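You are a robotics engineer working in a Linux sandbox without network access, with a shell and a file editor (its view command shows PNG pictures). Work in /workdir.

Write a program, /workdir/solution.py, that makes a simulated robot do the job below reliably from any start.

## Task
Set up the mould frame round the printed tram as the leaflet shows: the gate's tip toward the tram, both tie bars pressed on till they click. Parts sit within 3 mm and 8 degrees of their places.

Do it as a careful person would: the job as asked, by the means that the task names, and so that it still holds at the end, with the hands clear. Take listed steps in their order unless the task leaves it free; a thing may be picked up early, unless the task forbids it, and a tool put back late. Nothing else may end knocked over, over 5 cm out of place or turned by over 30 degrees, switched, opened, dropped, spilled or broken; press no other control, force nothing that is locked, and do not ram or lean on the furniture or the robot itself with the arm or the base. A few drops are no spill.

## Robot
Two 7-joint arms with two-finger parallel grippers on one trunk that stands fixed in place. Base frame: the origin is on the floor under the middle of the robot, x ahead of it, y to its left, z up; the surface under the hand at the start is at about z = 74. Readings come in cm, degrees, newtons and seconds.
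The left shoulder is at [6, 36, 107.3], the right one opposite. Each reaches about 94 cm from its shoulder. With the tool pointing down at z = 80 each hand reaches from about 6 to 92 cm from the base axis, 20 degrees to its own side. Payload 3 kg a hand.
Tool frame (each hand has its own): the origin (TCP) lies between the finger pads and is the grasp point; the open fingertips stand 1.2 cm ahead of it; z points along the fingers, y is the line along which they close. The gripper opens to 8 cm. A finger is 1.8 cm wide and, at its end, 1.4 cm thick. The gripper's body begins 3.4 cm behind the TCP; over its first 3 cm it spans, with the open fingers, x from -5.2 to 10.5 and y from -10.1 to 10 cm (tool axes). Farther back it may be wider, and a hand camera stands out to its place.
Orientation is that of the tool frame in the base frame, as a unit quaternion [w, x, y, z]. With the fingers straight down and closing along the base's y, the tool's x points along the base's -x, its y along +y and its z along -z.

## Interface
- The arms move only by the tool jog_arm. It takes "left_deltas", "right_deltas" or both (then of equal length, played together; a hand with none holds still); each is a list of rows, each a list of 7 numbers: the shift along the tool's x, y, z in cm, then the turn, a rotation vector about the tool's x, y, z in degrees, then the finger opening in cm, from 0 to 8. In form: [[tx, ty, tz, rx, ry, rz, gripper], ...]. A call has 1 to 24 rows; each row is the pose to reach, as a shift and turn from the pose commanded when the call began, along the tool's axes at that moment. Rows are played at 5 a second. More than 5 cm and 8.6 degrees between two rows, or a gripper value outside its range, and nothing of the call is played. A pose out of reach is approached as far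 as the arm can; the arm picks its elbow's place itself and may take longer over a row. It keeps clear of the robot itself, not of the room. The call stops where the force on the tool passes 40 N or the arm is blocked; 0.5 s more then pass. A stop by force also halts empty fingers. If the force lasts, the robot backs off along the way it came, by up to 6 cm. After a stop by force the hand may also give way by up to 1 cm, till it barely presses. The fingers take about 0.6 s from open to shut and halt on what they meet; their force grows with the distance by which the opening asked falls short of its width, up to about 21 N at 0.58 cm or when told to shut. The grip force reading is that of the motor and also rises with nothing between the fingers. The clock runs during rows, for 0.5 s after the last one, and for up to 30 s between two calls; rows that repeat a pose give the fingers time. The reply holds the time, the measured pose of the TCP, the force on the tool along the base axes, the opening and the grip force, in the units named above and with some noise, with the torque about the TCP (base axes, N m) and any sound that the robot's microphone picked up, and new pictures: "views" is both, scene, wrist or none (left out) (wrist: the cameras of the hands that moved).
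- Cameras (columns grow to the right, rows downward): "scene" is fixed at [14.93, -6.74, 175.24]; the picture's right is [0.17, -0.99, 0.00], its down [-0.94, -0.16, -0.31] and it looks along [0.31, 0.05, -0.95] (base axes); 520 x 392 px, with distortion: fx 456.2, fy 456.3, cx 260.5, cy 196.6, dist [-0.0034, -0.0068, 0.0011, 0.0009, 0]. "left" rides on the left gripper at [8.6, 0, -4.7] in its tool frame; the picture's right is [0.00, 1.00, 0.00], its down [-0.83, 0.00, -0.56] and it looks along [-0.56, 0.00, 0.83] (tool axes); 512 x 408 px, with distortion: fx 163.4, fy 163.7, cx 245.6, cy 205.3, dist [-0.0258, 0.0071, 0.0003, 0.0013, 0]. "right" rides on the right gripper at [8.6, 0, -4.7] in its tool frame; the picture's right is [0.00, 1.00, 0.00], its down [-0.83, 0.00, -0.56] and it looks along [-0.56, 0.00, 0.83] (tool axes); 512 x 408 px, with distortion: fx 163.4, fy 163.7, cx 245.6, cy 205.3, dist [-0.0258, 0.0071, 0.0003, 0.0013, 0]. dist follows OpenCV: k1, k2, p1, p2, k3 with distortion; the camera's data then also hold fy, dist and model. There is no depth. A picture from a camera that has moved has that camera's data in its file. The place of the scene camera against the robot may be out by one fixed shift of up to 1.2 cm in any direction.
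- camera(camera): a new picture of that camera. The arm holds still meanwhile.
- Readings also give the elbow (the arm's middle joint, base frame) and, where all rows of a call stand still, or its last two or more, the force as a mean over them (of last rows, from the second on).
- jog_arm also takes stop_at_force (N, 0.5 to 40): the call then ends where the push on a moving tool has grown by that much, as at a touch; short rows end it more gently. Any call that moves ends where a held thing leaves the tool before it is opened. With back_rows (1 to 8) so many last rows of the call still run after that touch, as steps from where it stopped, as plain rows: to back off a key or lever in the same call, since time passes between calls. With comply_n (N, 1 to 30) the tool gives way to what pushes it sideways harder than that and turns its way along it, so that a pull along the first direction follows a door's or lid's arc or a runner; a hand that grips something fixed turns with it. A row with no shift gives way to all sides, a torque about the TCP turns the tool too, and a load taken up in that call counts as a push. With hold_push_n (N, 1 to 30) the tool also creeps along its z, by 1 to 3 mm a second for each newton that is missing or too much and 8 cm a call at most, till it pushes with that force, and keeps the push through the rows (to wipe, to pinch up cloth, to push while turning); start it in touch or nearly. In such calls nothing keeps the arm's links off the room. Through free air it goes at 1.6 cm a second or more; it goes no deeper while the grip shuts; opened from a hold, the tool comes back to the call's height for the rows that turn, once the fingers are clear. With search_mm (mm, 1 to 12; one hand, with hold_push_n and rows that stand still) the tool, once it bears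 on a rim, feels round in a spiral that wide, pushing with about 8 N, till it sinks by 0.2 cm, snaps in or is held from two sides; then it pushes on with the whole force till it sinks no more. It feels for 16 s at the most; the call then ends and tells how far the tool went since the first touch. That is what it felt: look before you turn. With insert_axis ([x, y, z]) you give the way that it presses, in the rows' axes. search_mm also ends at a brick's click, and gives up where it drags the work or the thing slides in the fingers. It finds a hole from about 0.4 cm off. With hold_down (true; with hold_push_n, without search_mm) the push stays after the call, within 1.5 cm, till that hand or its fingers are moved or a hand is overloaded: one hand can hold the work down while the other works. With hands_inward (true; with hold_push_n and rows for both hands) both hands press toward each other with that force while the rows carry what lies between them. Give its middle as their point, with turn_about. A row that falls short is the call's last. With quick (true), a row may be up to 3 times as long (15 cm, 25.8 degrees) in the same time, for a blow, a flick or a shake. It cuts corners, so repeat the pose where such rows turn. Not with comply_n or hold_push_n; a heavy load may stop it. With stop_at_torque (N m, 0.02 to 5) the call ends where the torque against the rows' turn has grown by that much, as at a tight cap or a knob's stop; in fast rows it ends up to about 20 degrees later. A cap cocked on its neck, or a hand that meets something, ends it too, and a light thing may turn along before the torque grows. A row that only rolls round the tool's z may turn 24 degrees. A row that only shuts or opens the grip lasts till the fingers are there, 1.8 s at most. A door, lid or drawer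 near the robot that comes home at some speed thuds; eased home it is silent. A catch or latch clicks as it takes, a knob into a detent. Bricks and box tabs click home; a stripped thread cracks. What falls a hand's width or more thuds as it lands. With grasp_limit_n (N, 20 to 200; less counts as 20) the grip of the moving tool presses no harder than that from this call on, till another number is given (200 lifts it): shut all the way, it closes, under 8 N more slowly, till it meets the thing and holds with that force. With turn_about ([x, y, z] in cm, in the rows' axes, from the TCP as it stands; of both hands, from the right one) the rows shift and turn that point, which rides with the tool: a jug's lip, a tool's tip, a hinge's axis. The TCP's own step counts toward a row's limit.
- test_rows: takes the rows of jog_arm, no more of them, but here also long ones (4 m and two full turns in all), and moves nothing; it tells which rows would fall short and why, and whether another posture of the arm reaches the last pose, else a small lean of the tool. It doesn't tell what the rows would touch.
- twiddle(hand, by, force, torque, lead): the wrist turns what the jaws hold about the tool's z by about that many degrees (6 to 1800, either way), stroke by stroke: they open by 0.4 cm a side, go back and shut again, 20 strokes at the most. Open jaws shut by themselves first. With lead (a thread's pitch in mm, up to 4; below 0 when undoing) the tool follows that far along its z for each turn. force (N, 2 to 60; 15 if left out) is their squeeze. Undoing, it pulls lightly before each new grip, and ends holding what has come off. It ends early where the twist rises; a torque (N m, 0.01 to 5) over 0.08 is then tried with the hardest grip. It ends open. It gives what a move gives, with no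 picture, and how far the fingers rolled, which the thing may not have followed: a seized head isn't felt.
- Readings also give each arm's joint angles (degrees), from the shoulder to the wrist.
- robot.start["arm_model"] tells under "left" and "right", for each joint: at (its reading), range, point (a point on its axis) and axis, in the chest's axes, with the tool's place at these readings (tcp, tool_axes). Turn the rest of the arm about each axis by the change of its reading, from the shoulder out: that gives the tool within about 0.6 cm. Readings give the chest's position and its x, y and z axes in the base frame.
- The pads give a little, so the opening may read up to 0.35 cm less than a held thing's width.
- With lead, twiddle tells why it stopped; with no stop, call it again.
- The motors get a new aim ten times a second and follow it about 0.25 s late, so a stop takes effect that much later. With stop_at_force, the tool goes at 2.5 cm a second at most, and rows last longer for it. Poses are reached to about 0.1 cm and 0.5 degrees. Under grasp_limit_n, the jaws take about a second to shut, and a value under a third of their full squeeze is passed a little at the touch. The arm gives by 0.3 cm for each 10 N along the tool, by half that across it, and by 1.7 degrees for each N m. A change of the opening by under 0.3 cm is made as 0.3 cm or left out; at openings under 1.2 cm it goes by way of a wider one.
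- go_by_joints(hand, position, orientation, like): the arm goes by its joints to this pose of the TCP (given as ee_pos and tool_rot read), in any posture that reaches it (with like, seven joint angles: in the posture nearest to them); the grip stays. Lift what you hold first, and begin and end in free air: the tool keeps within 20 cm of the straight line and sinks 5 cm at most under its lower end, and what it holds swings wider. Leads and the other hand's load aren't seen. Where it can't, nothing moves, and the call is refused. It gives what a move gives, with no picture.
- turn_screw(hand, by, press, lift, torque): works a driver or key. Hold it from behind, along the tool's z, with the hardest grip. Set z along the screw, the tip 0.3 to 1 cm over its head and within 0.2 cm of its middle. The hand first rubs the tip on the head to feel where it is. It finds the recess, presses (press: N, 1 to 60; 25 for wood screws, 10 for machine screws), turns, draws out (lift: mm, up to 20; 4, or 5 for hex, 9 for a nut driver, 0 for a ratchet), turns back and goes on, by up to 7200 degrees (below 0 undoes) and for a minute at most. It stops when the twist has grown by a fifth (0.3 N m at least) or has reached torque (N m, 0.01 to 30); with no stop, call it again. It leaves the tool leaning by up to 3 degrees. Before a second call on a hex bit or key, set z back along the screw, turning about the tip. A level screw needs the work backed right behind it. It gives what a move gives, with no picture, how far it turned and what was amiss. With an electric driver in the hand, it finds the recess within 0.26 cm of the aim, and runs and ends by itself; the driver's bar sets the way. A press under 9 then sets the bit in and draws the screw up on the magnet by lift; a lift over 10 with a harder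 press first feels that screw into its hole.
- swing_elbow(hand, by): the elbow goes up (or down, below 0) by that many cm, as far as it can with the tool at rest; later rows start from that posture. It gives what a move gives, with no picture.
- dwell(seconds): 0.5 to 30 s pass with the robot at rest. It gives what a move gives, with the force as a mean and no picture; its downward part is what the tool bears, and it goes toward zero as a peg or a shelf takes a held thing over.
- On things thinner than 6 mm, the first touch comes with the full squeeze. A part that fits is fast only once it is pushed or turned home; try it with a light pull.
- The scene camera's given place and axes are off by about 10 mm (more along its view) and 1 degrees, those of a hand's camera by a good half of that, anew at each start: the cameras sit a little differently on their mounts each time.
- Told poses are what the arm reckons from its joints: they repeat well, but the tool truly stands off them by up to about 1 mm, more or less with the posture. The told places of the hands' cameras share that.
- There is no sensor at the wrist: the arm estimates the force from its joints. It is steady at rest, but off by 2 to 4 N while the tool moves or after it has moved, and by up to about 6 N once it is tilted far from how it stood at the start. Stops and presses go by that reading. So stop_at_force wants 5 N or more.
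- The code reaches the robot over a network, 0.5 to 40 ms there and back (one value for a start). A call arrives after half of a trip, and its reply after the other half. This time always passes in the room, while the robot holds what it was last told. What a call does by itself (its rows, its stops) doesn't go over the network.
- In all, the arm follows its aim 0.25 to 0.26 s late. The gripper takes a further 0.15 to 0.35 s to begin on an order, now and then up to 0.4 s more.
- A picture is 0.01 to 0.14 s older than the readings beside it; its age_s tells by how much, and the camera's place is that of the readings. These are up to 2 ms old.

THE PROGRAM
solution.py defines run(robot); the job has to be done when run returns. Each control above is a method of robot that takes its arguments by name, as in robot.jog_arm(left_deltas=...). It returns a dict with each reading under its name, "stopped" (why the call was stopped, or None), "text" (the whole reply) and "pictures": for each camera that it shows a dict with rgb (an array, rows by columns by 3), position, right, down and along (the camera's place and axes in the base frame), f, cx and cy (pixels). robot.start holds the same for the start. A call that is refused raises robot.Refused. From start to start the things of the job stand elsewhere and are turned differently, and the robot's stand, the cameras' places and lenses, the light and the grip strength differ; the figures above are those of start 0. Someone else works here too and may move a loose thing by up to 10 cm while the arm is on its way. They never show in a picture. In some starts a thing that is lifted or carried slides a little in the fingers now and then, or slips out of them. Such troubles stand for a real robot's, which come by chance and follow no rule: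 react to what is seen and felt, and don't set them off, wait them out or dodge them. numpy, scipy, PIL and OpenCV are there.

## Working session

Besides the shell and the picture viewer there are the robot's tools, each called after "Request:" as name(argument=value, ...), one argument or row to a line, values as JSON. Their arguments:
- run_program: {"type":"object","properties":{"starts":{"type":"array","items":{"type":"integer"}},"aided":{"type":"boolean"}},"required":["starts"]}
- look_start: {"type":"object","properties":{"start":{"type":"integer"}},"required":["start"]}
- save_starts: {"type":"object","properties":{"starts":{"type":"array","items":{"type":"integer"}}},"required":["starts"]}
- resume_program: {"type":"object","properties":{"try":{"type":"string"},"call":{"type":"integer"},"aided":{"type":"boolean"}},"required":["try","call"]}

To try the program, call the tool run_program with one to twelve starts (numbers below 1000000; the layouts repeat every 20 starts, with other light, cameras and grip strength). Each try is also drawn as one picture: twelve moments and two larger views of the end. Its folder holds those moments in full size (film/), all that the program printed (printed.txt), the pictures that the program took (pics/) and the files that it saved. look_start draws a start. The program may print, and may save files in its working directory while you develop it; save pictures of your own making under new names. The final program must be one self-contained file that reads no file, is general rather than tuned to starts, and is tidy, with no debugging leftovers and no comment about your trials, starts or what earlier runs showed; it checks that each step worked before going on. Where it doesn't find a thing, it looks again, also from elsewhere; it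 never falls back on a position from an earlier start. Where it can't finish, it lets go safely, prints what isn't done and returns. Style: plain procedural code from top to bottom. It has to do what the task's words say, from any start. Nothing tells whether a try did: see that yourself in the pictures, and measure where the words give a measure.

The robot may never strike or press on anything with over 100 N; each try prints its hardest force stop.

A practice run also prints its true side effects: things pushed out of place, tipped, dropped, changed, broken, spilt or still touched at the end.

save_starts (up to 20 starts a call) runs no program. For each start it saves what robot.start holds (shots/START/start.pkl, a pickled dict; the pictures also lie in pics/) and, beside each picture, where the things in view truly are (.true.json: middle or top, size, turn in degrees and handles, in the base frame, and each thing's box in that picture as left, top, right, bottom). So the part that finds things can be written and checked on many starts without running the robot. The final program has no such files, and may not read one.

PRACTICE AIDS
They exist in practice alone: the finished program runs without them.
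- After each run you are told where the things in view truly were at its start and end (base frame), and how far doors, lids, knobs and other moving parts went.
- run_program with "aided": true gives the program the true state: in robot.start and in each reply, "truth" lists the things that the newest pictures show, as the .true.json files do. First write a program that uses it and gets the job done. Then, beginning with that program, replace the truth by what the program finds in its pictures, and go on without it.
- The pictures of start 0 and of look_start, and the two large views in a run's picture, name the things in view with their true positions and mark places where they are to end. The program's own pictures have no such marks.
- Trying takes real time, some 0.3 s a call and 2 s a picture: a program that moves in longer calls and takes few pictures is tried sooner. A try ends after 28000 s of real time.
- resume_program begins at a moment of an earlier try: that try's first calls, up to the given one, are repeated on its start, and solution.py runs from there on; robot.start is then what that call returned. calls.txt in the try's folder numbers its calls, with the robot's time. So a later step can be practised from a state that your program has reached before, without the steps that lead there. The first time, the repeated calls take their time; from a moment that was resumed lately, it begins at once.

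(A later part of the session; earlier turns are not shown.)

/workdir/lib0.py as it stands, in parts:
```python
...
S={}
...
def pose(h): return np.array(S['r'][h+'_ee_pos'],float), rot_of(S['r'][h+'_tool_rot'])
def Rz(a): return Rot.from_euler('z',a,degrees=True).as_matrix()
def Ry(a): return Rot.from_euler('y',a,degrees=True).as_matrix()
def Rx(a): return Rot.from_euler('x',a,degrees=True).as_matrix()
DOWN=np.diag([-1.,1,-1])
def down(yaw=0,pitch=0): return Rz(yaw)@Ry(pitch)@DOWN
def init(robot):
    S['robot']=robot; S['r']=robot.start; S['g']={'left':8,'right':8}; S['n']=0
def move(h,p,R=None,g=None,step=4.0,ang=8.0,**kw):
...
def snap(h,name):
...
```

Request:
run_program(
  starts=[0],
  aided=true,
)

```text
start 0: the program ran to its end; ended at 17 s after 21 calls; force stops 0; side effects: none; picture: runs/003_start0/film.png
truly, at the start (base frame, cm): parting bed middle [66.2, -24.2, 75.1], turned -96.0 degrees; printed tram middle [60.8, 2.5, 75.1], turned 73.0 degrees; pouring gate middle [67.8, -6.8, 74.9], turned 36.0 degrees; locating cone middle [58.8, -12.8, 74.8], turned -63.0 degrees; locating cone middle [40.1, -16.6, 74.8], turned 0.0 degrees; locating cone middle [48.1, -21.7, 74.8], turned -35.0 degrees; long mould wall middle [47.7, 20.3, 77.3], turned -62.0 degrees; long mould wall middle [43.6, 18.2, 77.3], turned -62.0 degrees; short mould wall middle [39.5, 16.0, 77.3], turned -62.0 degrees; short mould wall middle [35.5, 13.9, 77.3], turned -62.0 degrees; tie bar middle [66.0, 24.0, 74.6], turned -35.0 degrees; tie bar middle [41.5, -10.3, 74.6], turned -24.0 degrees; slotted block middle [41.6, 17.1, 74.9], turned -62.0 degrees; green plug middle [55.2, 40.7, 74.7], turned -90.0 degrees; green lead middle [43.6, 44.0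, 74.3]; green plug middle [55.2, 47.3, 74.7], turned -90.0 degrees
truly, at the end (base frame, cm): parting bed middle [66.2, -24.2, 75.1], turned -96.0 degrees; printed tram middle [60.8, 2.5, 75.1], turned 73.0 degrees; pouring gate middle [67.8, -6.8, 74.9], turned 36.0 degrees; locating cone middle [58.8, -12.8, 74.8], turned -63.0 degrees; locating cone middle [40.1, -16.6, 74.8], turned 0.0 degrees; locating cone middle [48.1, -21.7, 74.8], turned -35.0 degrees; long mould wall middle [47.7, 20.3, 77.3], turned -62.0 degrees; long mould wall middle [43.6, 18.2, 77.3], turned -62.0 degrees; short mould wall middle [39.5, 16.0, 77.3], turned -62.0 degrees; short mould wall middle [35.5, 13.9, 77.3], turned -62.0 degrees; tie bar middle [66.0, 24.0, 74.6], turned -35.0 degrees; tie bar middle [41.5, -10.3, 74.6], turned -24.0 degrees; slotted block middle [41.6, 17.1, 74.9], turned -62.0 degrees; mould leaflet middle [82.8, -1.9, 87.3], turned -85.0 degrees; green plug middle [55.2, 40.7, 74.7], turned -90.0 degrees; green lead middle [43.6, 44.0, 74.3]
tre': [43.6, 18.2, 77.3], 'size': [13.6, 0.4, 5.1], 'yaw': -62.0, 'tilt': 0, 'foot_top_z': [74.8, 79.9]}, {'name': 'short mould wall', 'centre': [39.5, 16.0, 77.3], 'size': [5.4, 0.4, 5.1], 'yaw': -62.0, 'tilt': 0, 'foot_top_z': [74.8, 79.9]}, {'name': 'short mould wall', 'centre': [35.5, 13.9, 77.3], 'size': [5.4, 0.4, 5.1], 'yaw': -62.0, 'tilt': 0, 'foot_top_z': [74.8, 79.9]}, {'name': 'tie bar', 'centre': [66.0, 24.0, 74.6], 'size': [1.8, 8.1, 1.3], 'yaw': -35.0, 'tilt': 0, 'foot_top_z': [74.0, 75.3]}, {'name': 'tie bar', 'centre': [41.5, -10.3, 74.6], 'size': [1.8, 8.1, 1.3], 'yaw': -24.0, 'tilt': 0, 'foot_top_z': [74.0, 75.3]}, {'name': 'slotted block', 'centre': [41.6, 17.1, 74.9], 'size': [8.0, 17.6, 1.8], 'yaw':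 -62.0, 'tilt': 0, 'foot_top_z': [74.0, 75.8]}, {'name': 'green plug', 'centre': [55.2, 40.7, 74.7], 'size': [1.4, 1.4, 4.8], 'yaw': -90.0, 'tilt': 90, 'foot_top_z': [74.0, 75.4]}, {'name': 'green lead', 'centre': [43.6, 44.0, 74.3], 'corners': [[36.4, 45.8, 74.2], [36.3, 41.4, 74.2], [53.0, 40.7, 74.7], [53.0, 47.3, 74.7]], 'top_z': 74.7}, {'name': 'green plug', 'centre': [55.2, 47.3, 74.7], 'size': [1.4, 1.4, 4.8], 'yaw': -90.0, 'tilt': 90, 'foot_top_z': [74.0, 75.4]}]
time: 1.1
left_ee_pos: [50.01, 35.04, 105.03]
left_tool_rot: [0.001, 0.0, 1.0, -0.002]
left_wrist_force: [0.0, 0.1, -0.2]
left_wrist_torque: [0.1, -0.03, 0.06]
left_grip_width: 7.99
left_grasp_force: 0.0
left_joint angles: [2.7, -17.2, -1.4, 140.5, -0.3, 56.6, 1.5]
left_elbow: [4.61, 36.29, 139.89]
right_ee_pos: [61.63, -26.32, 108.92]
right_tool_rot: [0.001, 0.0, 1.0, 0.0]
right_wrist_force: [1.0, -0.9, 1.1]
right_wrist_torque: [0.11, 0.19, -0.03]
right_grip_width: 7.99
right_grasp_force: 0.1
right_joint angles: [5.4, 2.1, 4.6, 113.2, -0.2, 64.6, 10.0]
right_elbow: [15.31, -34.5, 138.62]
left joints allow a turn about the tool's z of: [220.0, -120.0]
chest position: [0.02, -0.0, 107.31]
chest axes: [[1.0, 0.0, -0.0001], [0.0, 1.0, 0.0001], [0.0001, -0.0001, 1.0]]
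taken dict_keys(['stopped', 'text', 'taken', 'truth', 'pictures'])
[ 69.65961724 -16.          88.3441634 ] [ 69.62 -15.95  88.26] None
[ 76.65961724 -16.          97.3441634 ] [ 76.63 -16.05  97.42] None
[69.65961724 -4.         88.3441634 ] [69.75 -3.94 88.23] None
[76.65961724 -4.         97.3441634 ] [76.61 -4.03 97.36] None
[69.65961724  8.         88.3441634 ] [69.74  8.06 88.44] None
[76.65961724  8.         97.3441634 ] [76.66  7.9  97.26] None
[56.47110106  0.         81.27880425] [56.4  -0.   81.34] None
```

```bash
cd /workdir; ls runs/003_start0 runs/003_start0/*/; cat runs/003_start0/calls.txt | head -30; cat > mont.py <<'E'
import sys, cv2, numpy as np
out=sys.argv[1]; cols=int(sys.argv[2]); sc=float(sys.argv[3])
ims=[]
for f in sys.argv[4:]:
    crop=None
    if ':' in f:
        f,c=f.split(':'); crop=[int(x) for x in c.split(',')]
    im=cv2.imread(f)
    if crop: im=im[crop[1]:crop[3],crop[0]:crop[2]]
    im=cv2.resize(im,None,fx=sc,fy=sc,interpolation=cv2.INTER_CUBIC if sc>=1 else cv2.INTER_AREA)
    cv2.putText(im,f.split('/')[-1],(3,14),0,0.5,(0,255,255),1)
    ims.append(im)
H=max(i.shape[0] for i in ims); W=max(i.shape[1] for i in ims)
ims=[cv2.copyMakeBorder(i,0,H-i.shape[0],0,W-i.shape[1],0) for i in ims]
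while len(ims)%cols: ims.append(ims[0]*0)
cv2.imwrite(out,np.vstack([np.hstack(ims[i:i+cols]) for i in range(0,len(ims),cols)]))
E
cd runs/003_start0; python3 ../../mont.py ../../v/a.png 3 1.3 l00.png l10.png l20.png l01.png l11.png l21.png a0.png b0.png b1.png
```

```text
runs/003_start0:
a0.pkl
a0.png
b0.pkl
b0.png
b1.pkl
b1.png
calls.txt
film
film.png
l00.pkl
l00.png
l01.pkl
l01.png
l10.pkl
l10.png
l11.pkl
l11.png
l20.pkl
l20.png
l21.pkl
l21.png
pics
printed.txt
s0.pkl
s0.png
solution.py

runs/003_start0/film/:
00_0s.png
01_0s.png
02_6s.png
03_6s.png
04_11s.png
05_11s.png
06_16s.png
07_16s.png
08_16s.png
09_16s.png
10_17s.png
11_17s.png

runs/003_start0/pics/:
000_left.json
000_left.png
000_right.json
000_right.png
000_scene.json
000_scene.png
003_right.json
003_right.png
005_right.json
005_right.png
008_right.json
008_right.png
010_right.json
010_right.png
012_right.json
012_right.png
014_right.json
014_right.png
017_right.json
017_right.png
020_right.json
020_right.png
023_right.json
023_right.png
024_scene.json
024_scene.png
1 1.1 s jog_arm
2 2.7 s jog_arm
3 2.7 s camera
4 4.4 s jog_arm
5 4.5 s camera
6 5.6 s jog_arm
7 5.7 s camera
8 7.4 s jog_arm
9 7.4 s camera
10 8.6 s jog_arm
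11 8.6 s camera
12 10.1 s jog_arm
13 10.2 s camera
14 11.3 s jog_arm
15 11.3 s camera
16 13.3 s jog_arm
17 14.8 s jog_arm
18 14.9 s camera
19 16.4 s jog_arm
20 16.5 s camera
21 16.5 s camera
```

View /workdir/v/a.png

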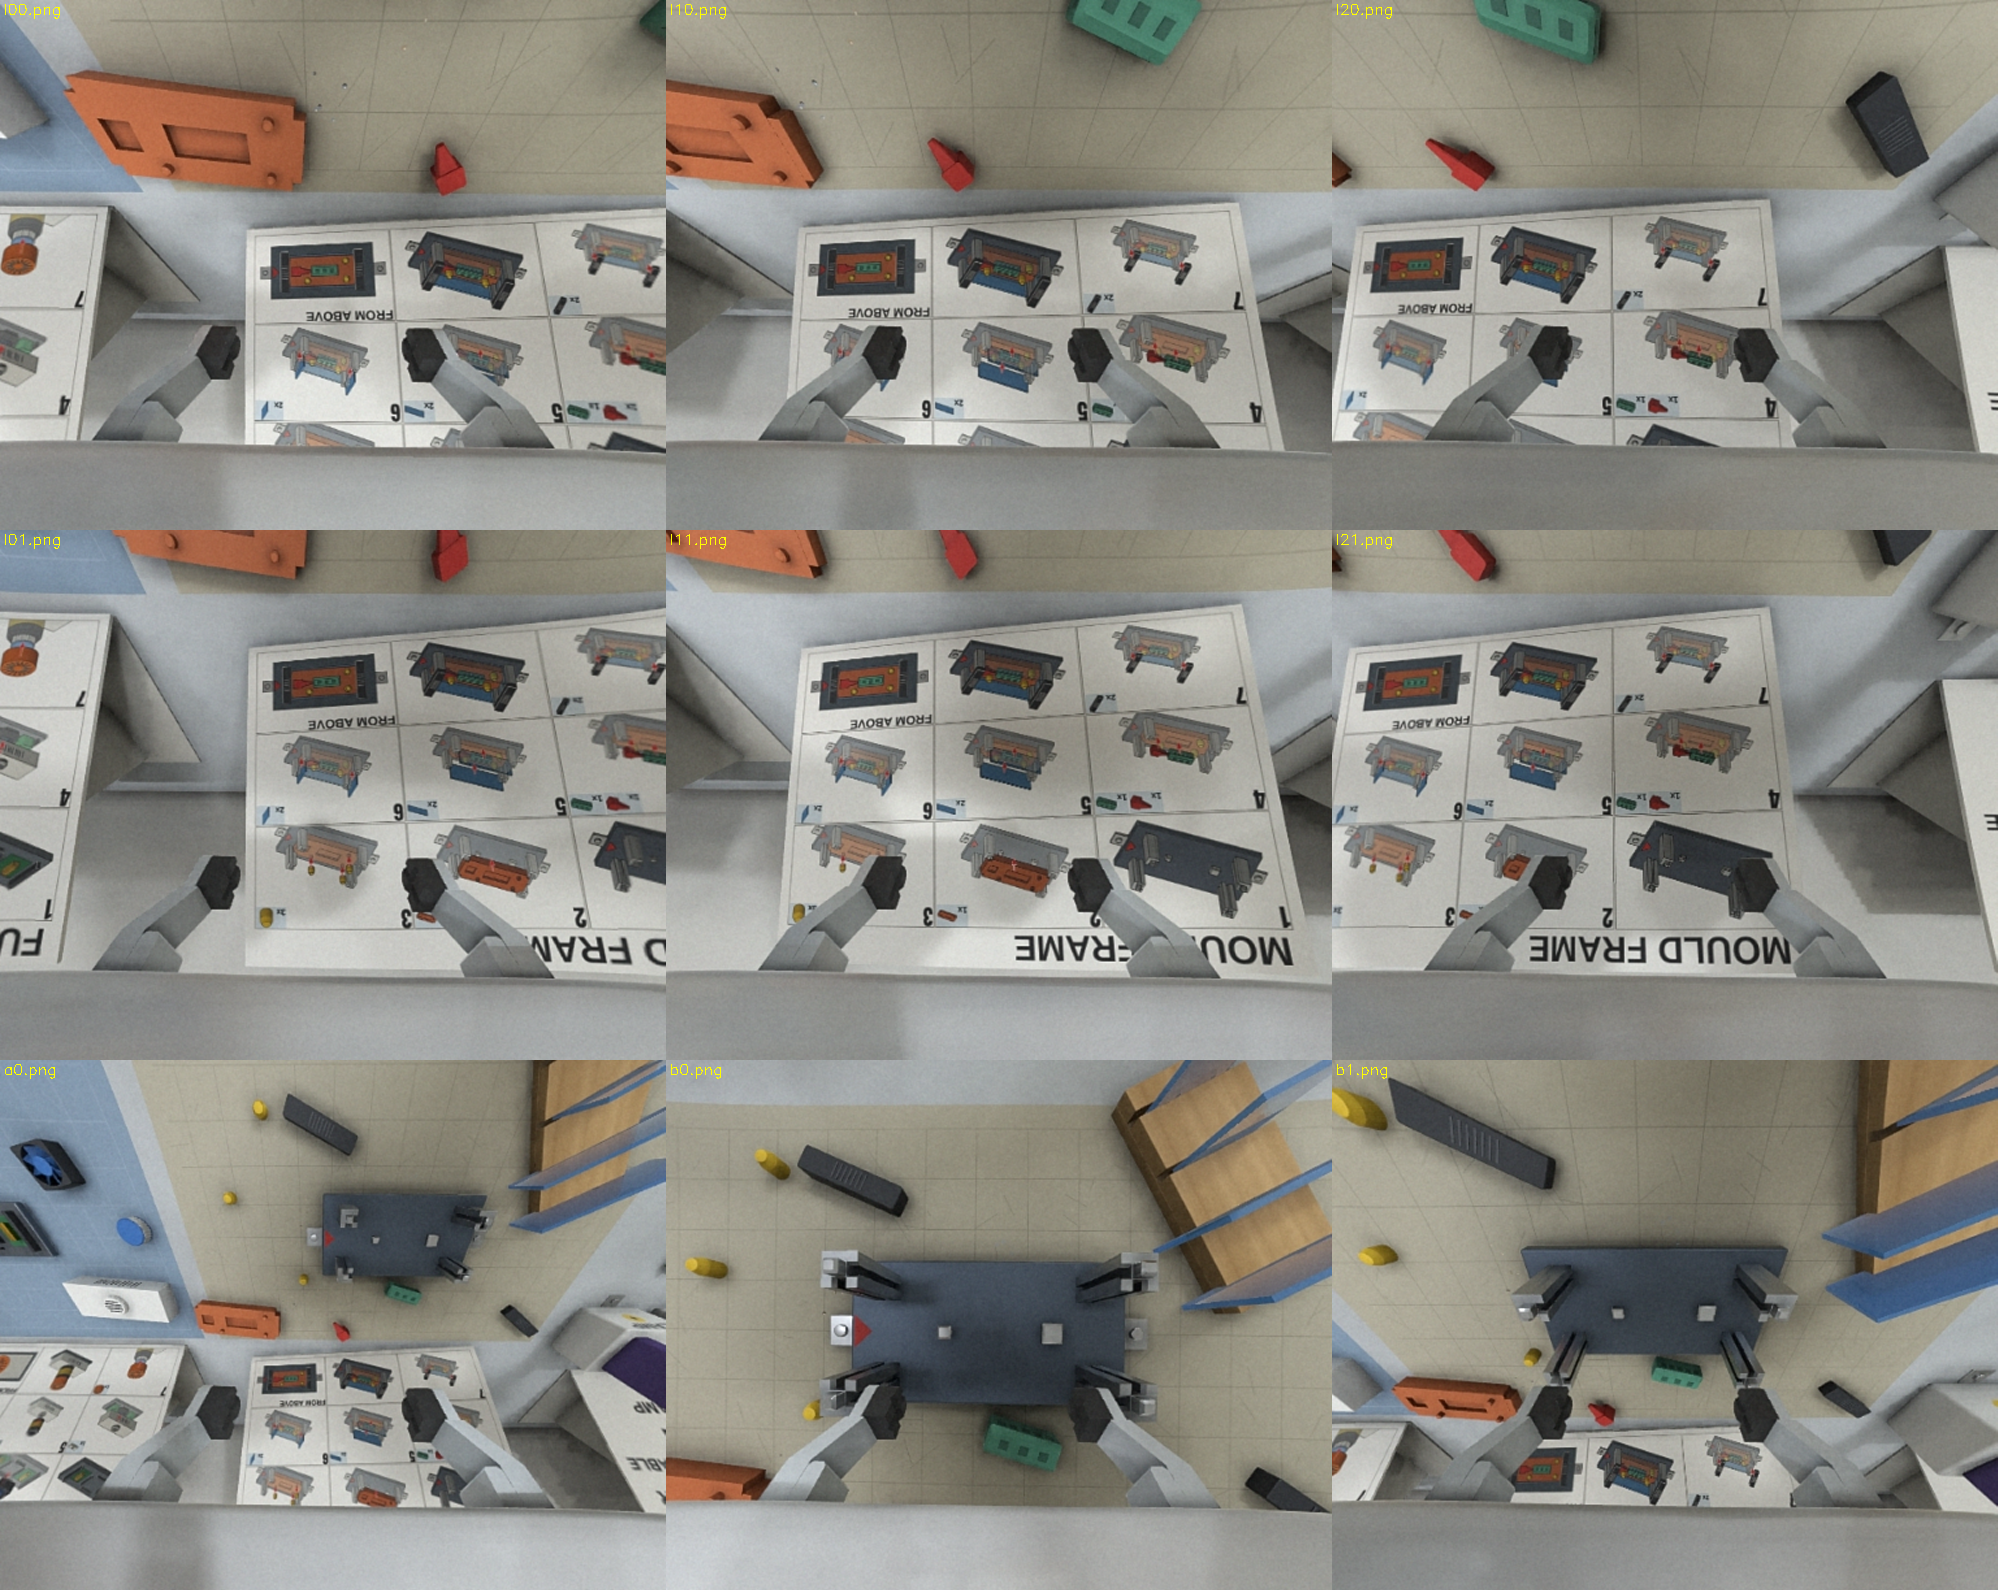

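```bash
cd /workdir/runs/003_start0; python3 - <<'E'
import cv2
a=cv2.imread('l11.png')[60:345,85:500]; a=cv2.rotate(a,cv2.ROTATE_180)
cv2.imwrite('../../v/a.png',cv2.resize(a,None,fx=4,fy=4,interpolation=cv2.INTER_CUBIC))
a=cv2.imread('b0.png')[120:300,90:410]
cv2.imwrite('../../v/b.png',cv2.resize(a,None,fx=5,fy=5,interpolation=cv2.INTER_CUBIC))
E
```

```text
(no output)
```

View /workdir/v/a.png

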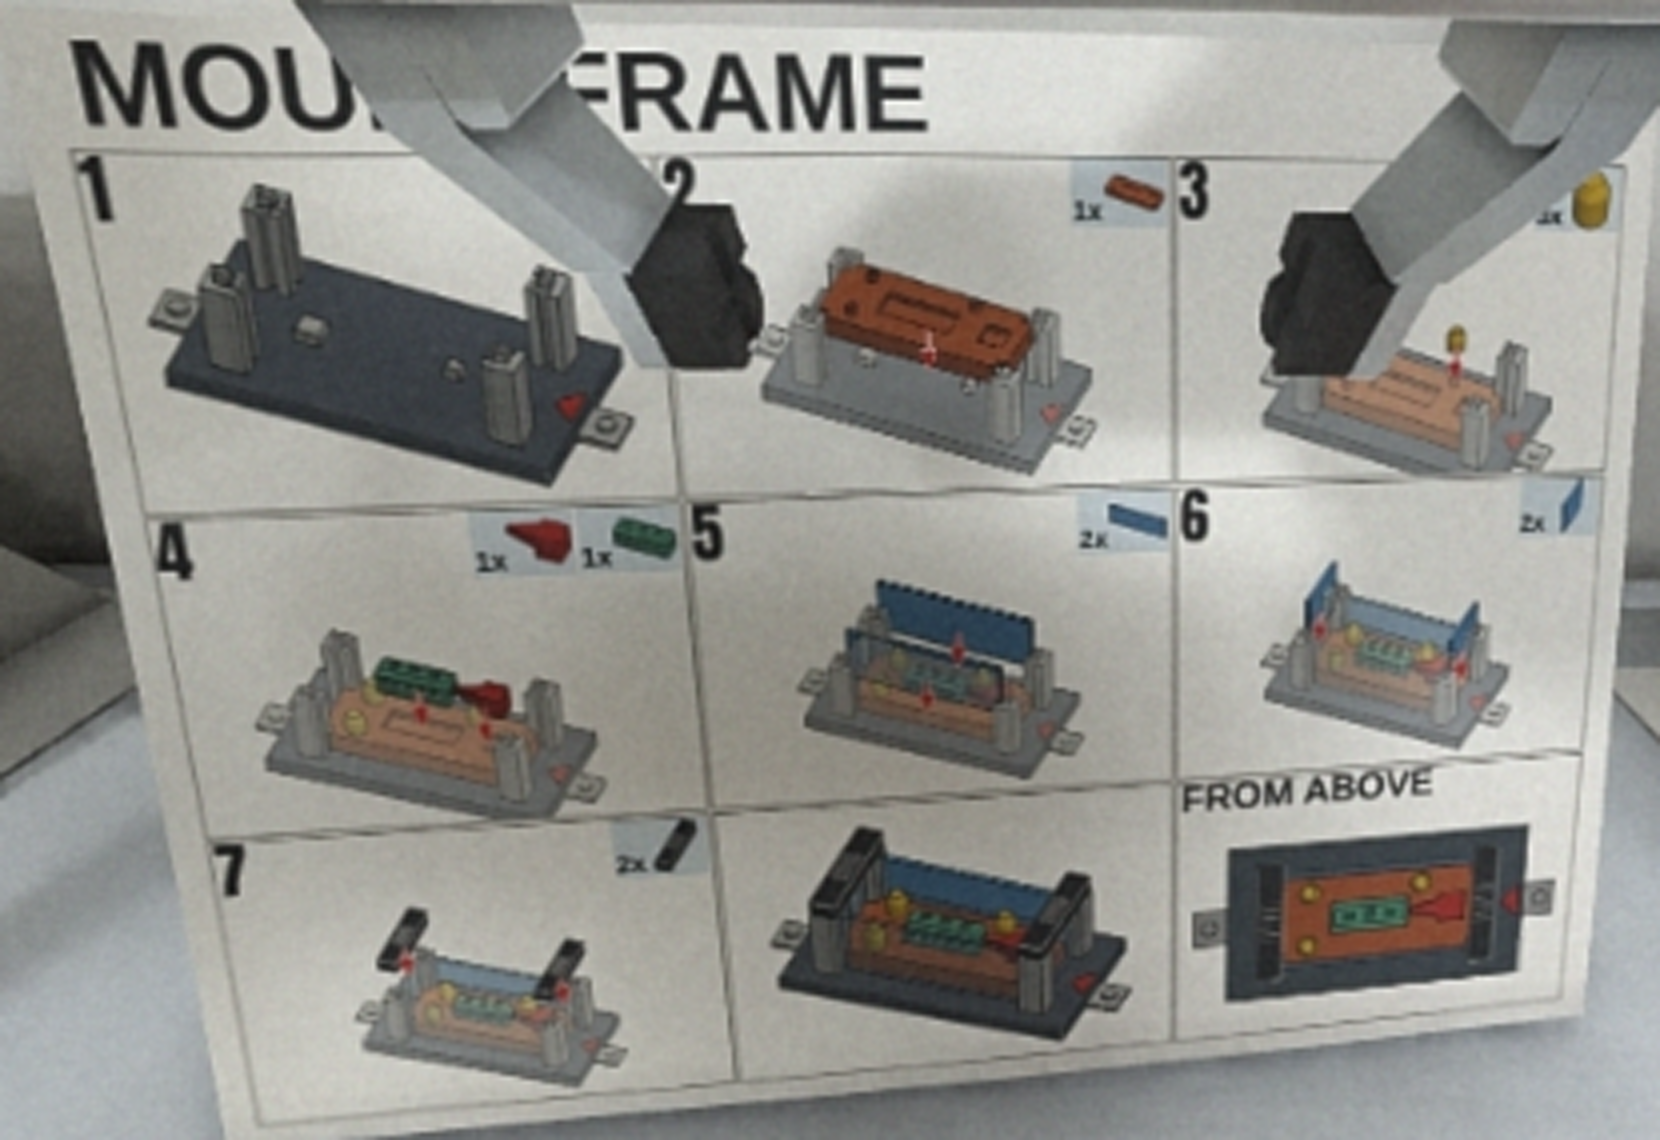

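View /workdir/v/b.png

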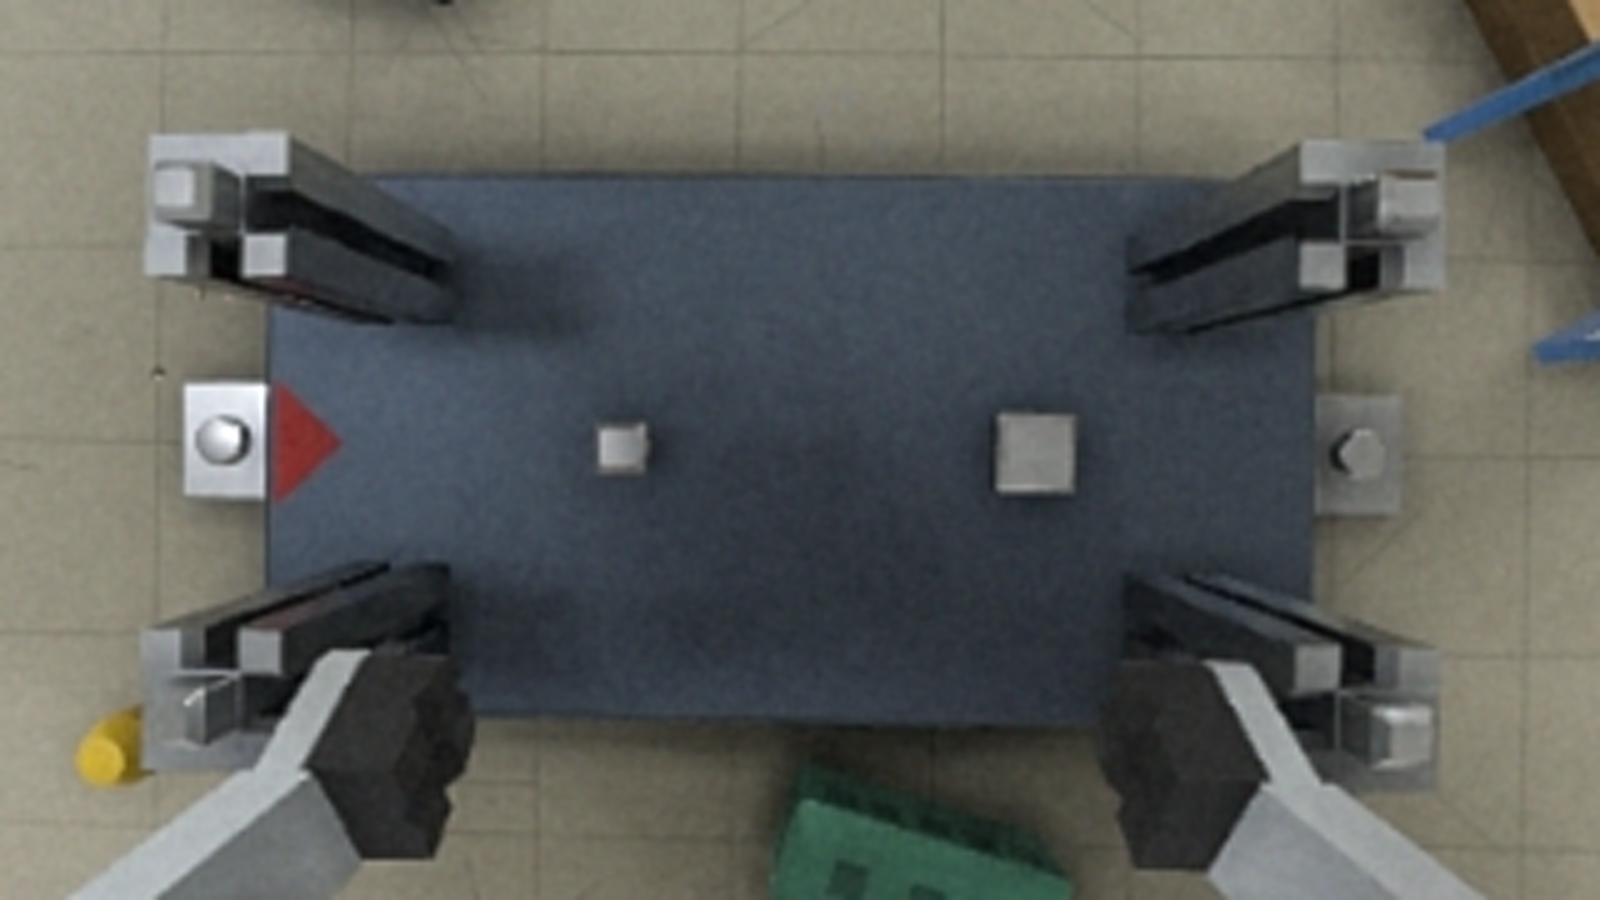

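```bash
cd /workdir; python3 - <<'E'
import json
for s in range(20):
    z=set()
    for c in ['scene','left','right']:
        for t in json.load(open(f'shots/{s}/pics/000_{c}.true.json'))['things']:
            if t['name'] in('parting bed','locating cone','long mould wall'): z.add(tuple(t['foot_top_z']))
    print(s,z,end='; ')
E
cat >> lib0.py <<'E'
def view(h,name,target,yaw,tilt=0,dist=14,off=20,roll=0,minz=82.5):
    """look at target: tool yaw, tool tilt (camera leans back if >0), target 'off' degrees above the optical axis"""
    R=Rz(yaw)@Ry(-tilt)@Rx(roll)@DOWN
    a=np.radians(34.2-off)
    ray=R@np.array([-np.sin(a),0,np.cos(a)])
    while True:
        cam=np.array(target,float)-ray*dist
        p=cam-R@np.array([8.6,0,-4.7])
        pts=np.array([[0,5,1.2],[0,-5,1.2],[3.5,10,-3.4],[3.5,-10,-3.4],[-5,10,-3.4],[-5,-10,-3.4],[10.5,2,-3.4],[10.5,-2,-3.4]])
        if (pts@R.T+p)[:,2].min()>=minz: break
        dist+=0.3
    p0,R0=pose(h)
    move(h,[p0[0],p0[1],max(p0[2],90)],R0)
    y0=S.setdefault('yaw'+h,0)
    n=int(abs(yaw-y0)//120)+1
    for k in range(1,n): move(h,[p[0],p[1],max(p[2],90)],down(y0+(yaw-y0)*k/n))
    S['yaw'+h]=yaw
    move(h,[p[0],p[1],max(p[2],90)],R)
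    r=move(h,p,R)
    S['r']=S['robot'].dwell(seconds=0.5)
    e=np.linalg.norm(pose(h)[0]-p)
    if e>0.3 or r['stopped']: print(name,'off',e,r['stopped'])
    snap(h,name)
E
cat > main0.py <<'E'
def run(robot):
    init(robot)
    move('left',[45,45,105],down())
    B=[52,0,76]
    k=0
    for yaw in [-90,-45,0,45,90,135,180]:
        for tilt,off,dist in [(0,15,17),(-20,10,15),(25,5,17)]:
            view('right',f'b{k:02d}',B,yaw,tilt,dist,off); k+=1
    for yaw,roll in [(90,25),(90,-25),(0,25),(0,-25)]:
        view('right',f'b{k:02d}',B,yaw,0,17,10,roll); k+=1
    for nm,T,mz in [('bed',[66.2,-24.2,75.5],78),('gate',[67.8,-6.8,75],77),('cone',[48.1,-21.7,75],76.5)]:
        for k,(yaw,tilt,off) in enumerate([(-60,0,25),(-30,0,-5),(0,-15,20),(30,0,10),(60,0,-5),(100,0,25)]):
            view('right',f'{nm}{k}',T,yaw,tilt,6,off,minz=mz if nm!='gate' else 79)
E
cat lib0.py main0.py > solution.py
```

```text
0 {(74.8, 79.9), (74.0, 76.3), (74.0, 75.7)}; 1 {(74.8, 79.9), (74.0, 76.3), (74.0, 75.7)}; 2 {(74.8, 79.9), (74.0, 76.3), (74.0, 75.7)}; 3 {(74.8, 79.9), (74.0, 76.3), (74.0, 75.7)}; 4 {(74.8, 79.9), (74.0, 76.3), (74.0, 75.7)}; 5 {(74.8, 79.9), (74.0, 76.3), (74.0, 75.7)}; 6 {(74.8, 79.9), (74.0, 76.3), (74.0, 75.7)}; 7 {(74.8, 79.9), (74.0, 76.3), (74.0, 75.7)}; 8 {(74.8, 79.9), (74.0, 76.3), (74.0, 75.7)}; 9 {(74.8, 79.9), (74.0, 76.3), (74.0, 75.7)}; 10 {(74.8, 79.9), (74.0, 76.3), (74.0, 75.7)}; 11 {(74.8, 79.9), (74.0, 76.3), (74.0, 75.7)}; 12 {(74.8, 79.9), (74.0, 76.3), (74.0, 75.7)}; 13 {(74.8, 79.9), (74.0, 76.3), (74.0, 75.7)}; 14 {(74.8, 79.9), (74.0, 76.3), (74.0, 75.7)}; 15 {(74.8, 79.9), (74.0, 76.3), (74.0, 75.7)}; 16 {(74.8, 79.9), (74.0, 76.3), (74.0, 75.7)}; 17 {(74.8, 79.9), (74.0, 76.3), (74.0, 75.7)}; 18 {(74.8, 79.9), (74.0, 76.3), (74.0, 75.7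)}; 19 {(74.8, 79.9), (74.0, 76.3), (74.0, 75.7)}; 
```

Request:
run_program(
  starts=[0],
)

```text
start 0: the program ran to its end; ended at 218 s after 218 calls; force stops 1, the hardest at 40 N; side effects: none; picture: runs/004_start0/film.png
truly, at the start (base frame, cm): parting bed middle [66.2, -24.2, 75.1], turned -96.0 degrees; printed tram middle [60.8, 2.5, 75.1], turned 73.0 degrees; pouring gate middle [67.8, -6.8, 74.9], turned 36.0 degrees; locating cone middle [58.8, -12.8, 74.8], turned -63.0 degrees; locating cone middle [40.1, -16.6, 74.8], turned 0.0 degrees; locating cone middle [48.1, -21.7, 74.8], turned -35.0 degrees; long mould wall middle [47.7, 20.3, 77.3], turned -62.0 degrees; long mould wall middle [43.6, 18.2, 77.3], turned -62.0 degrees; short mould wall middle [39.5, 16.0, 77.3], turned -62.0 degrees; short mould wall middle [35.5, 13.9, 77.3], turned -62.0 degrees; tie bar middle [66.0, 24.0, 74.6], turned -35.0 degrees; tie bar middle [41.5, -10.3, 74.6], turned -24.0 degrees; slotted block middle [41.6, 17.1, 74.9], turned -62.0 degrees; green plug middle [55.2, 40.7, 74.7], turned -90.0 degrees; green lead middle [43.6, 44.0, 74.3]; green plug middle [55.2, 47.3, 74.7], turned -90.0 degrees
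truly, at the end (base frame, cm): parting bed middle [66.2, -24.2, 75.1], turned -96.0 degrees; printed tram middle [60.8, 2.5, 75.1], turned 73.0 degrees; pouring gate middle [67.8, -6.8, 74.9], turned 36.0 degrees; locating cone middle [58.8, -12.8, 74.8], turned -63.0 degrees; locating cone middle [40.1, -16.6, 74.8], turned 0.0 degrees; locating cone middle [48.1, -21.7, 74.8], turned -35.0 degrees; long mould wall middle [47.7, 20.3, 77.3], turned -62.0 degrees; long mould wall middle [43.6, 18.2, 77.3], turned -62.0 degrees; short mould wall middle [39.5, 16.0, 77.3], turned -62.0 degrees; short mould wall middle [35.5, 13.9, 77.3], turned -62.0 degrees; tie bar middle [66.0, 24.0, 74.6], turned -35.0 degrees; tie bar middle [41.5, -10.3, 74.6], turned -24.0 degrees; green lead middle [43.6, 44.0, 74.3]; filter housing middle [61.8, -41.5, 76.0], turned -95.0 degrees; slotted block middle [41.6, 17.1, 74.9], turned -62.0 degrees; green plug middle [55.2, 47.3, 74.7], turned -90.0 degrees
gate0 off 0.8007994122272314 stopped in row 3 (right hand): the force on the tool passed its limit at 40 N (the readings are from after the stop); the commanded pose is now the measured one
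```

```bash
cd /workdir/runs/004_start0; python3 ../../mont.py ../../v/a.png 5 0.78 b??.png;  python3 ../../mont.py ../../v/b.png 6 0.65 bed?.png gate?.png cone?.png; cat printed.txt
```

```text
gate0 off 0.8007994122272314 stopped in row 3 (right hand): the force on the tool passed its limit at 40 N (the readings are from after the stop); the commanded pose is now the measured one
```

View /workdir/v/a.png

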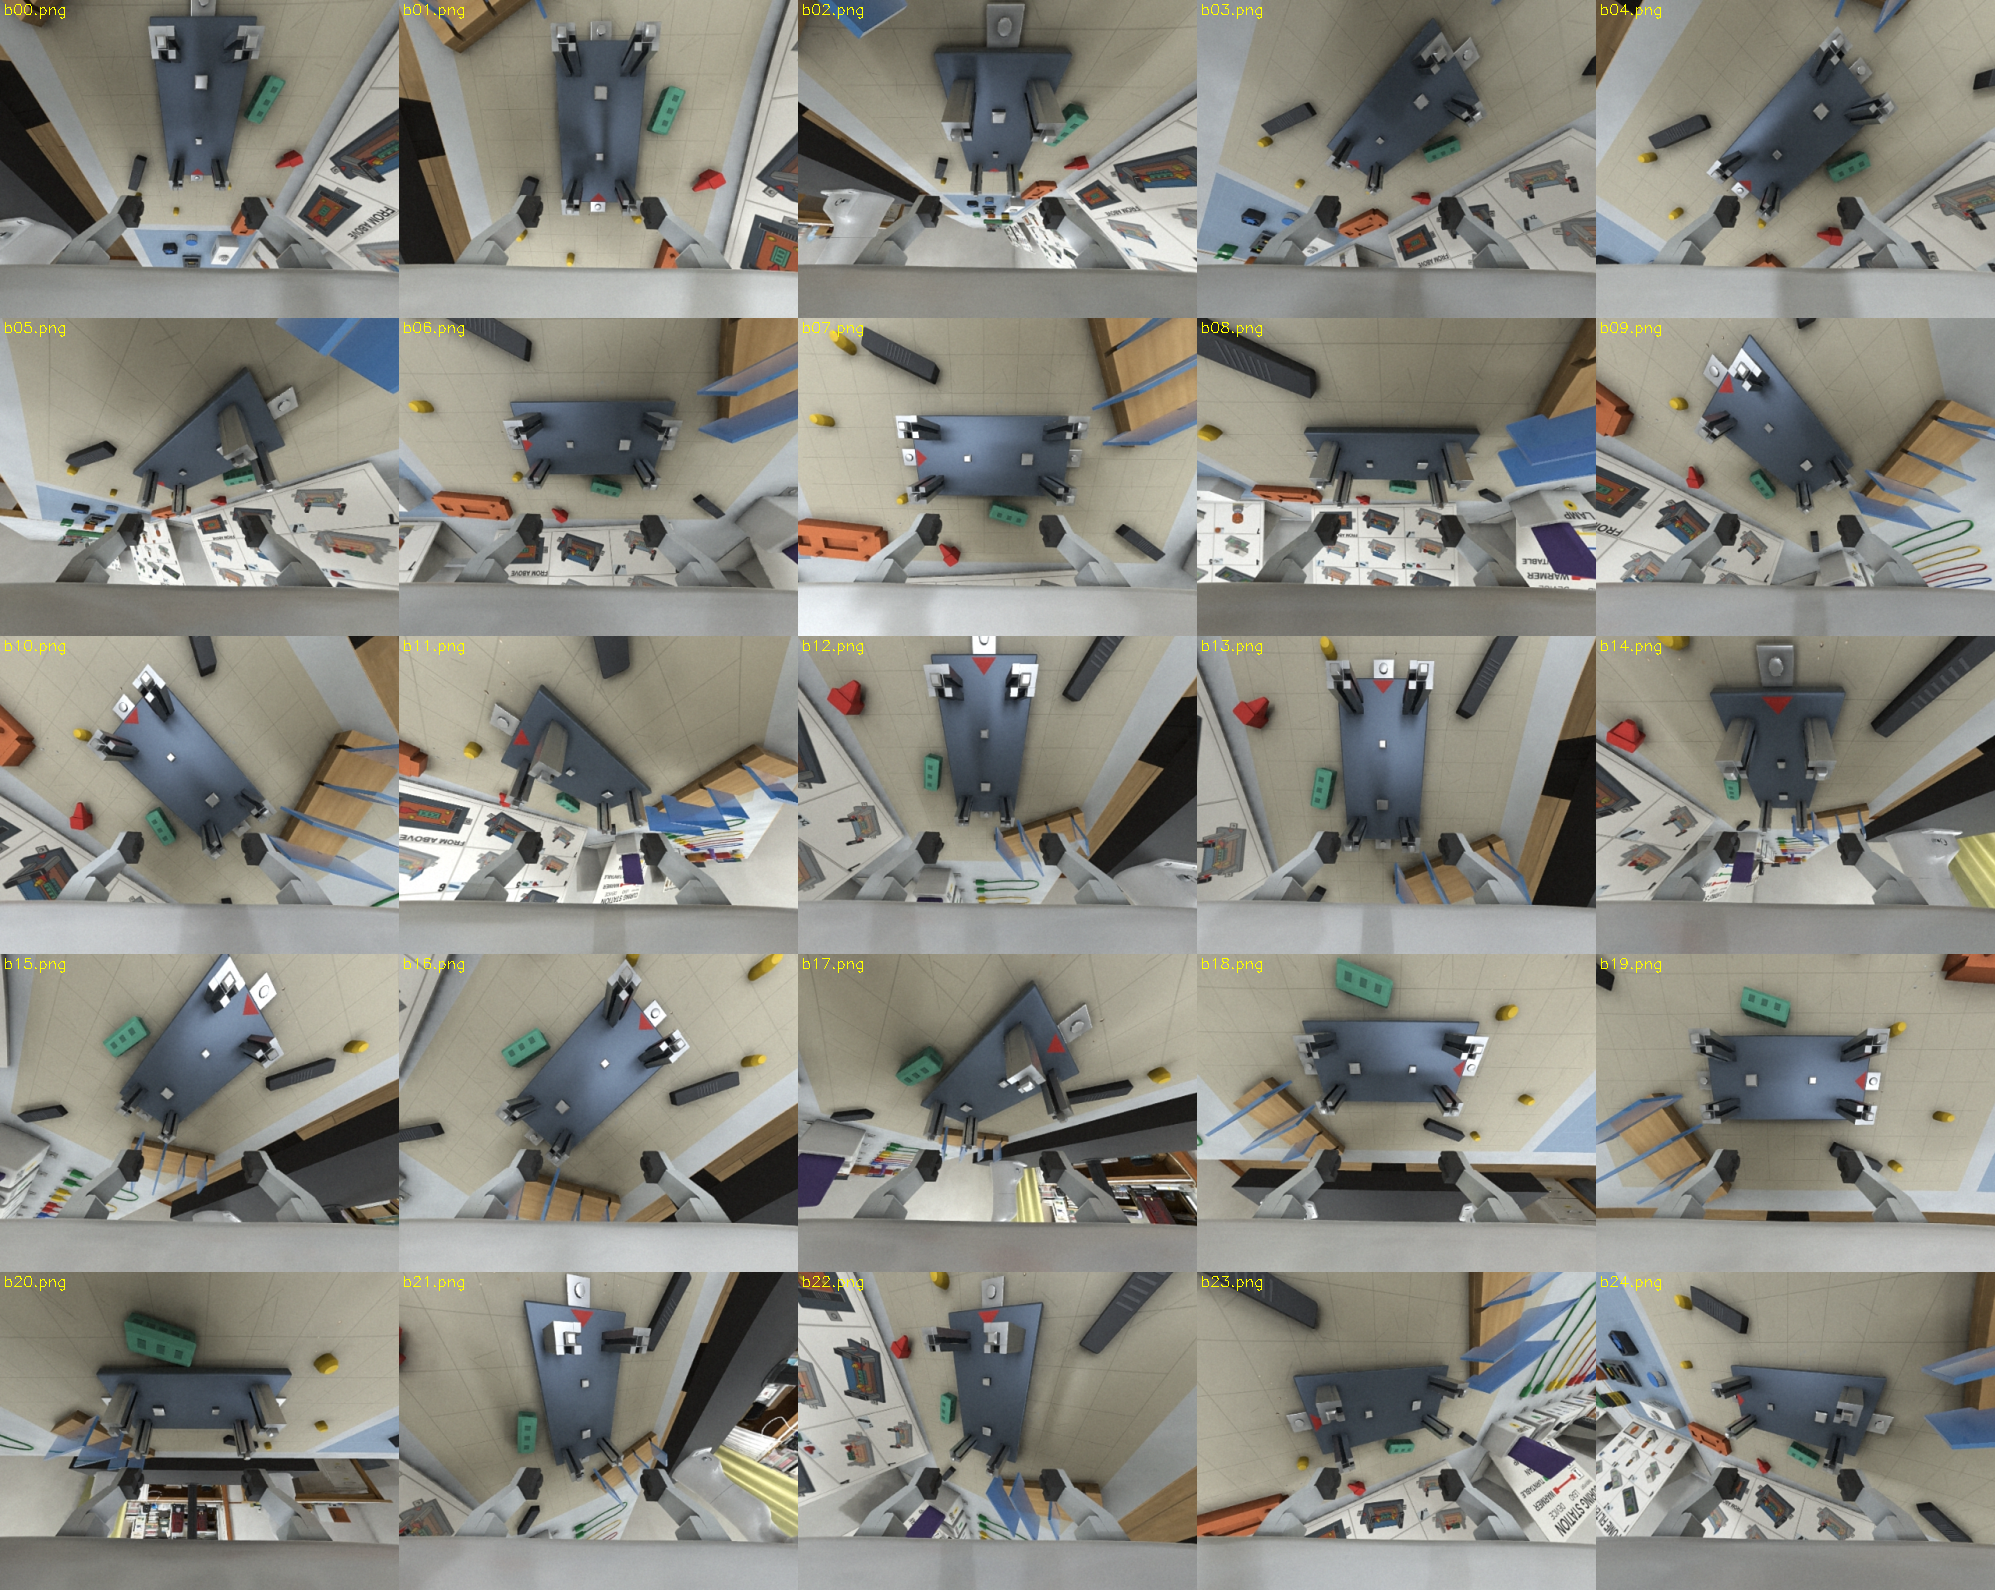

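View /workdir/v/b.png

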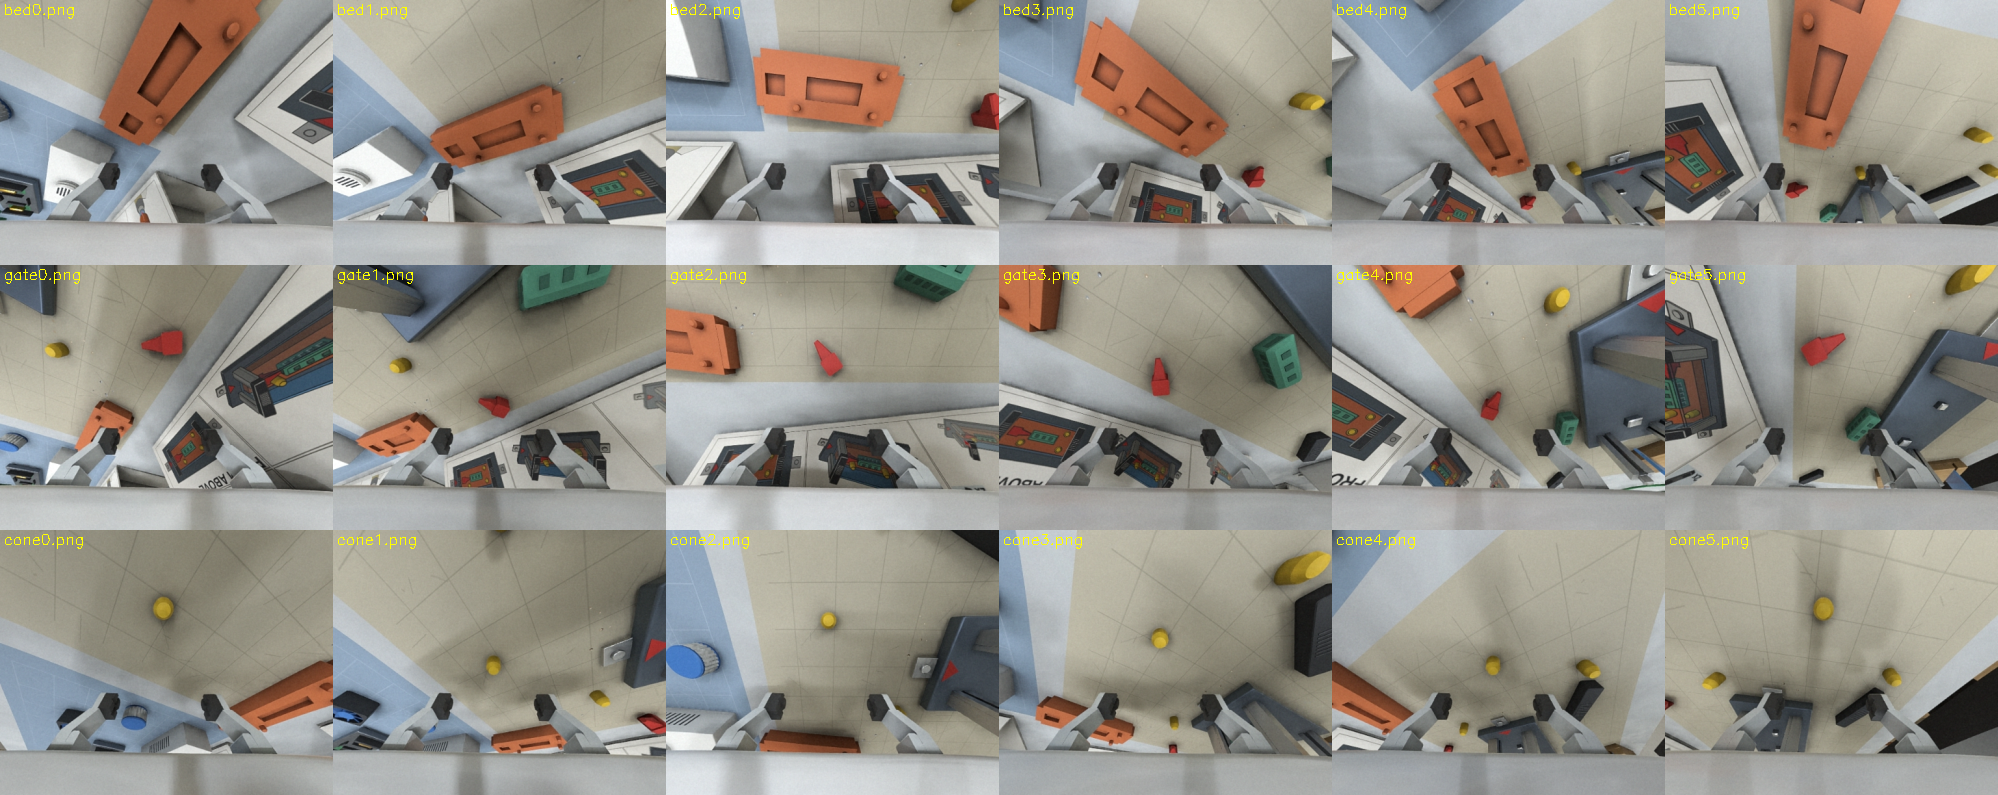

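```bash
cd /workdir/runs/004_start0; python3 ../../mont.py ../../v/a.png 3 4 b21.png:150,20,310,140 b22.png:160,30,320,150 b17.png:220,60,380,180 b14.png:165,70,325,190 b11.png:110,70,270,190 b15.png:230,0,390,120 gate0.png:170,60,330,180 gate5.png:160,70,320,190 gate1.png:170,150,330,270 cone0.png:170,60,330,180 cone3.png:352,0,512,120 b20.png:130,30,290,150
```

```text
(no output)
```

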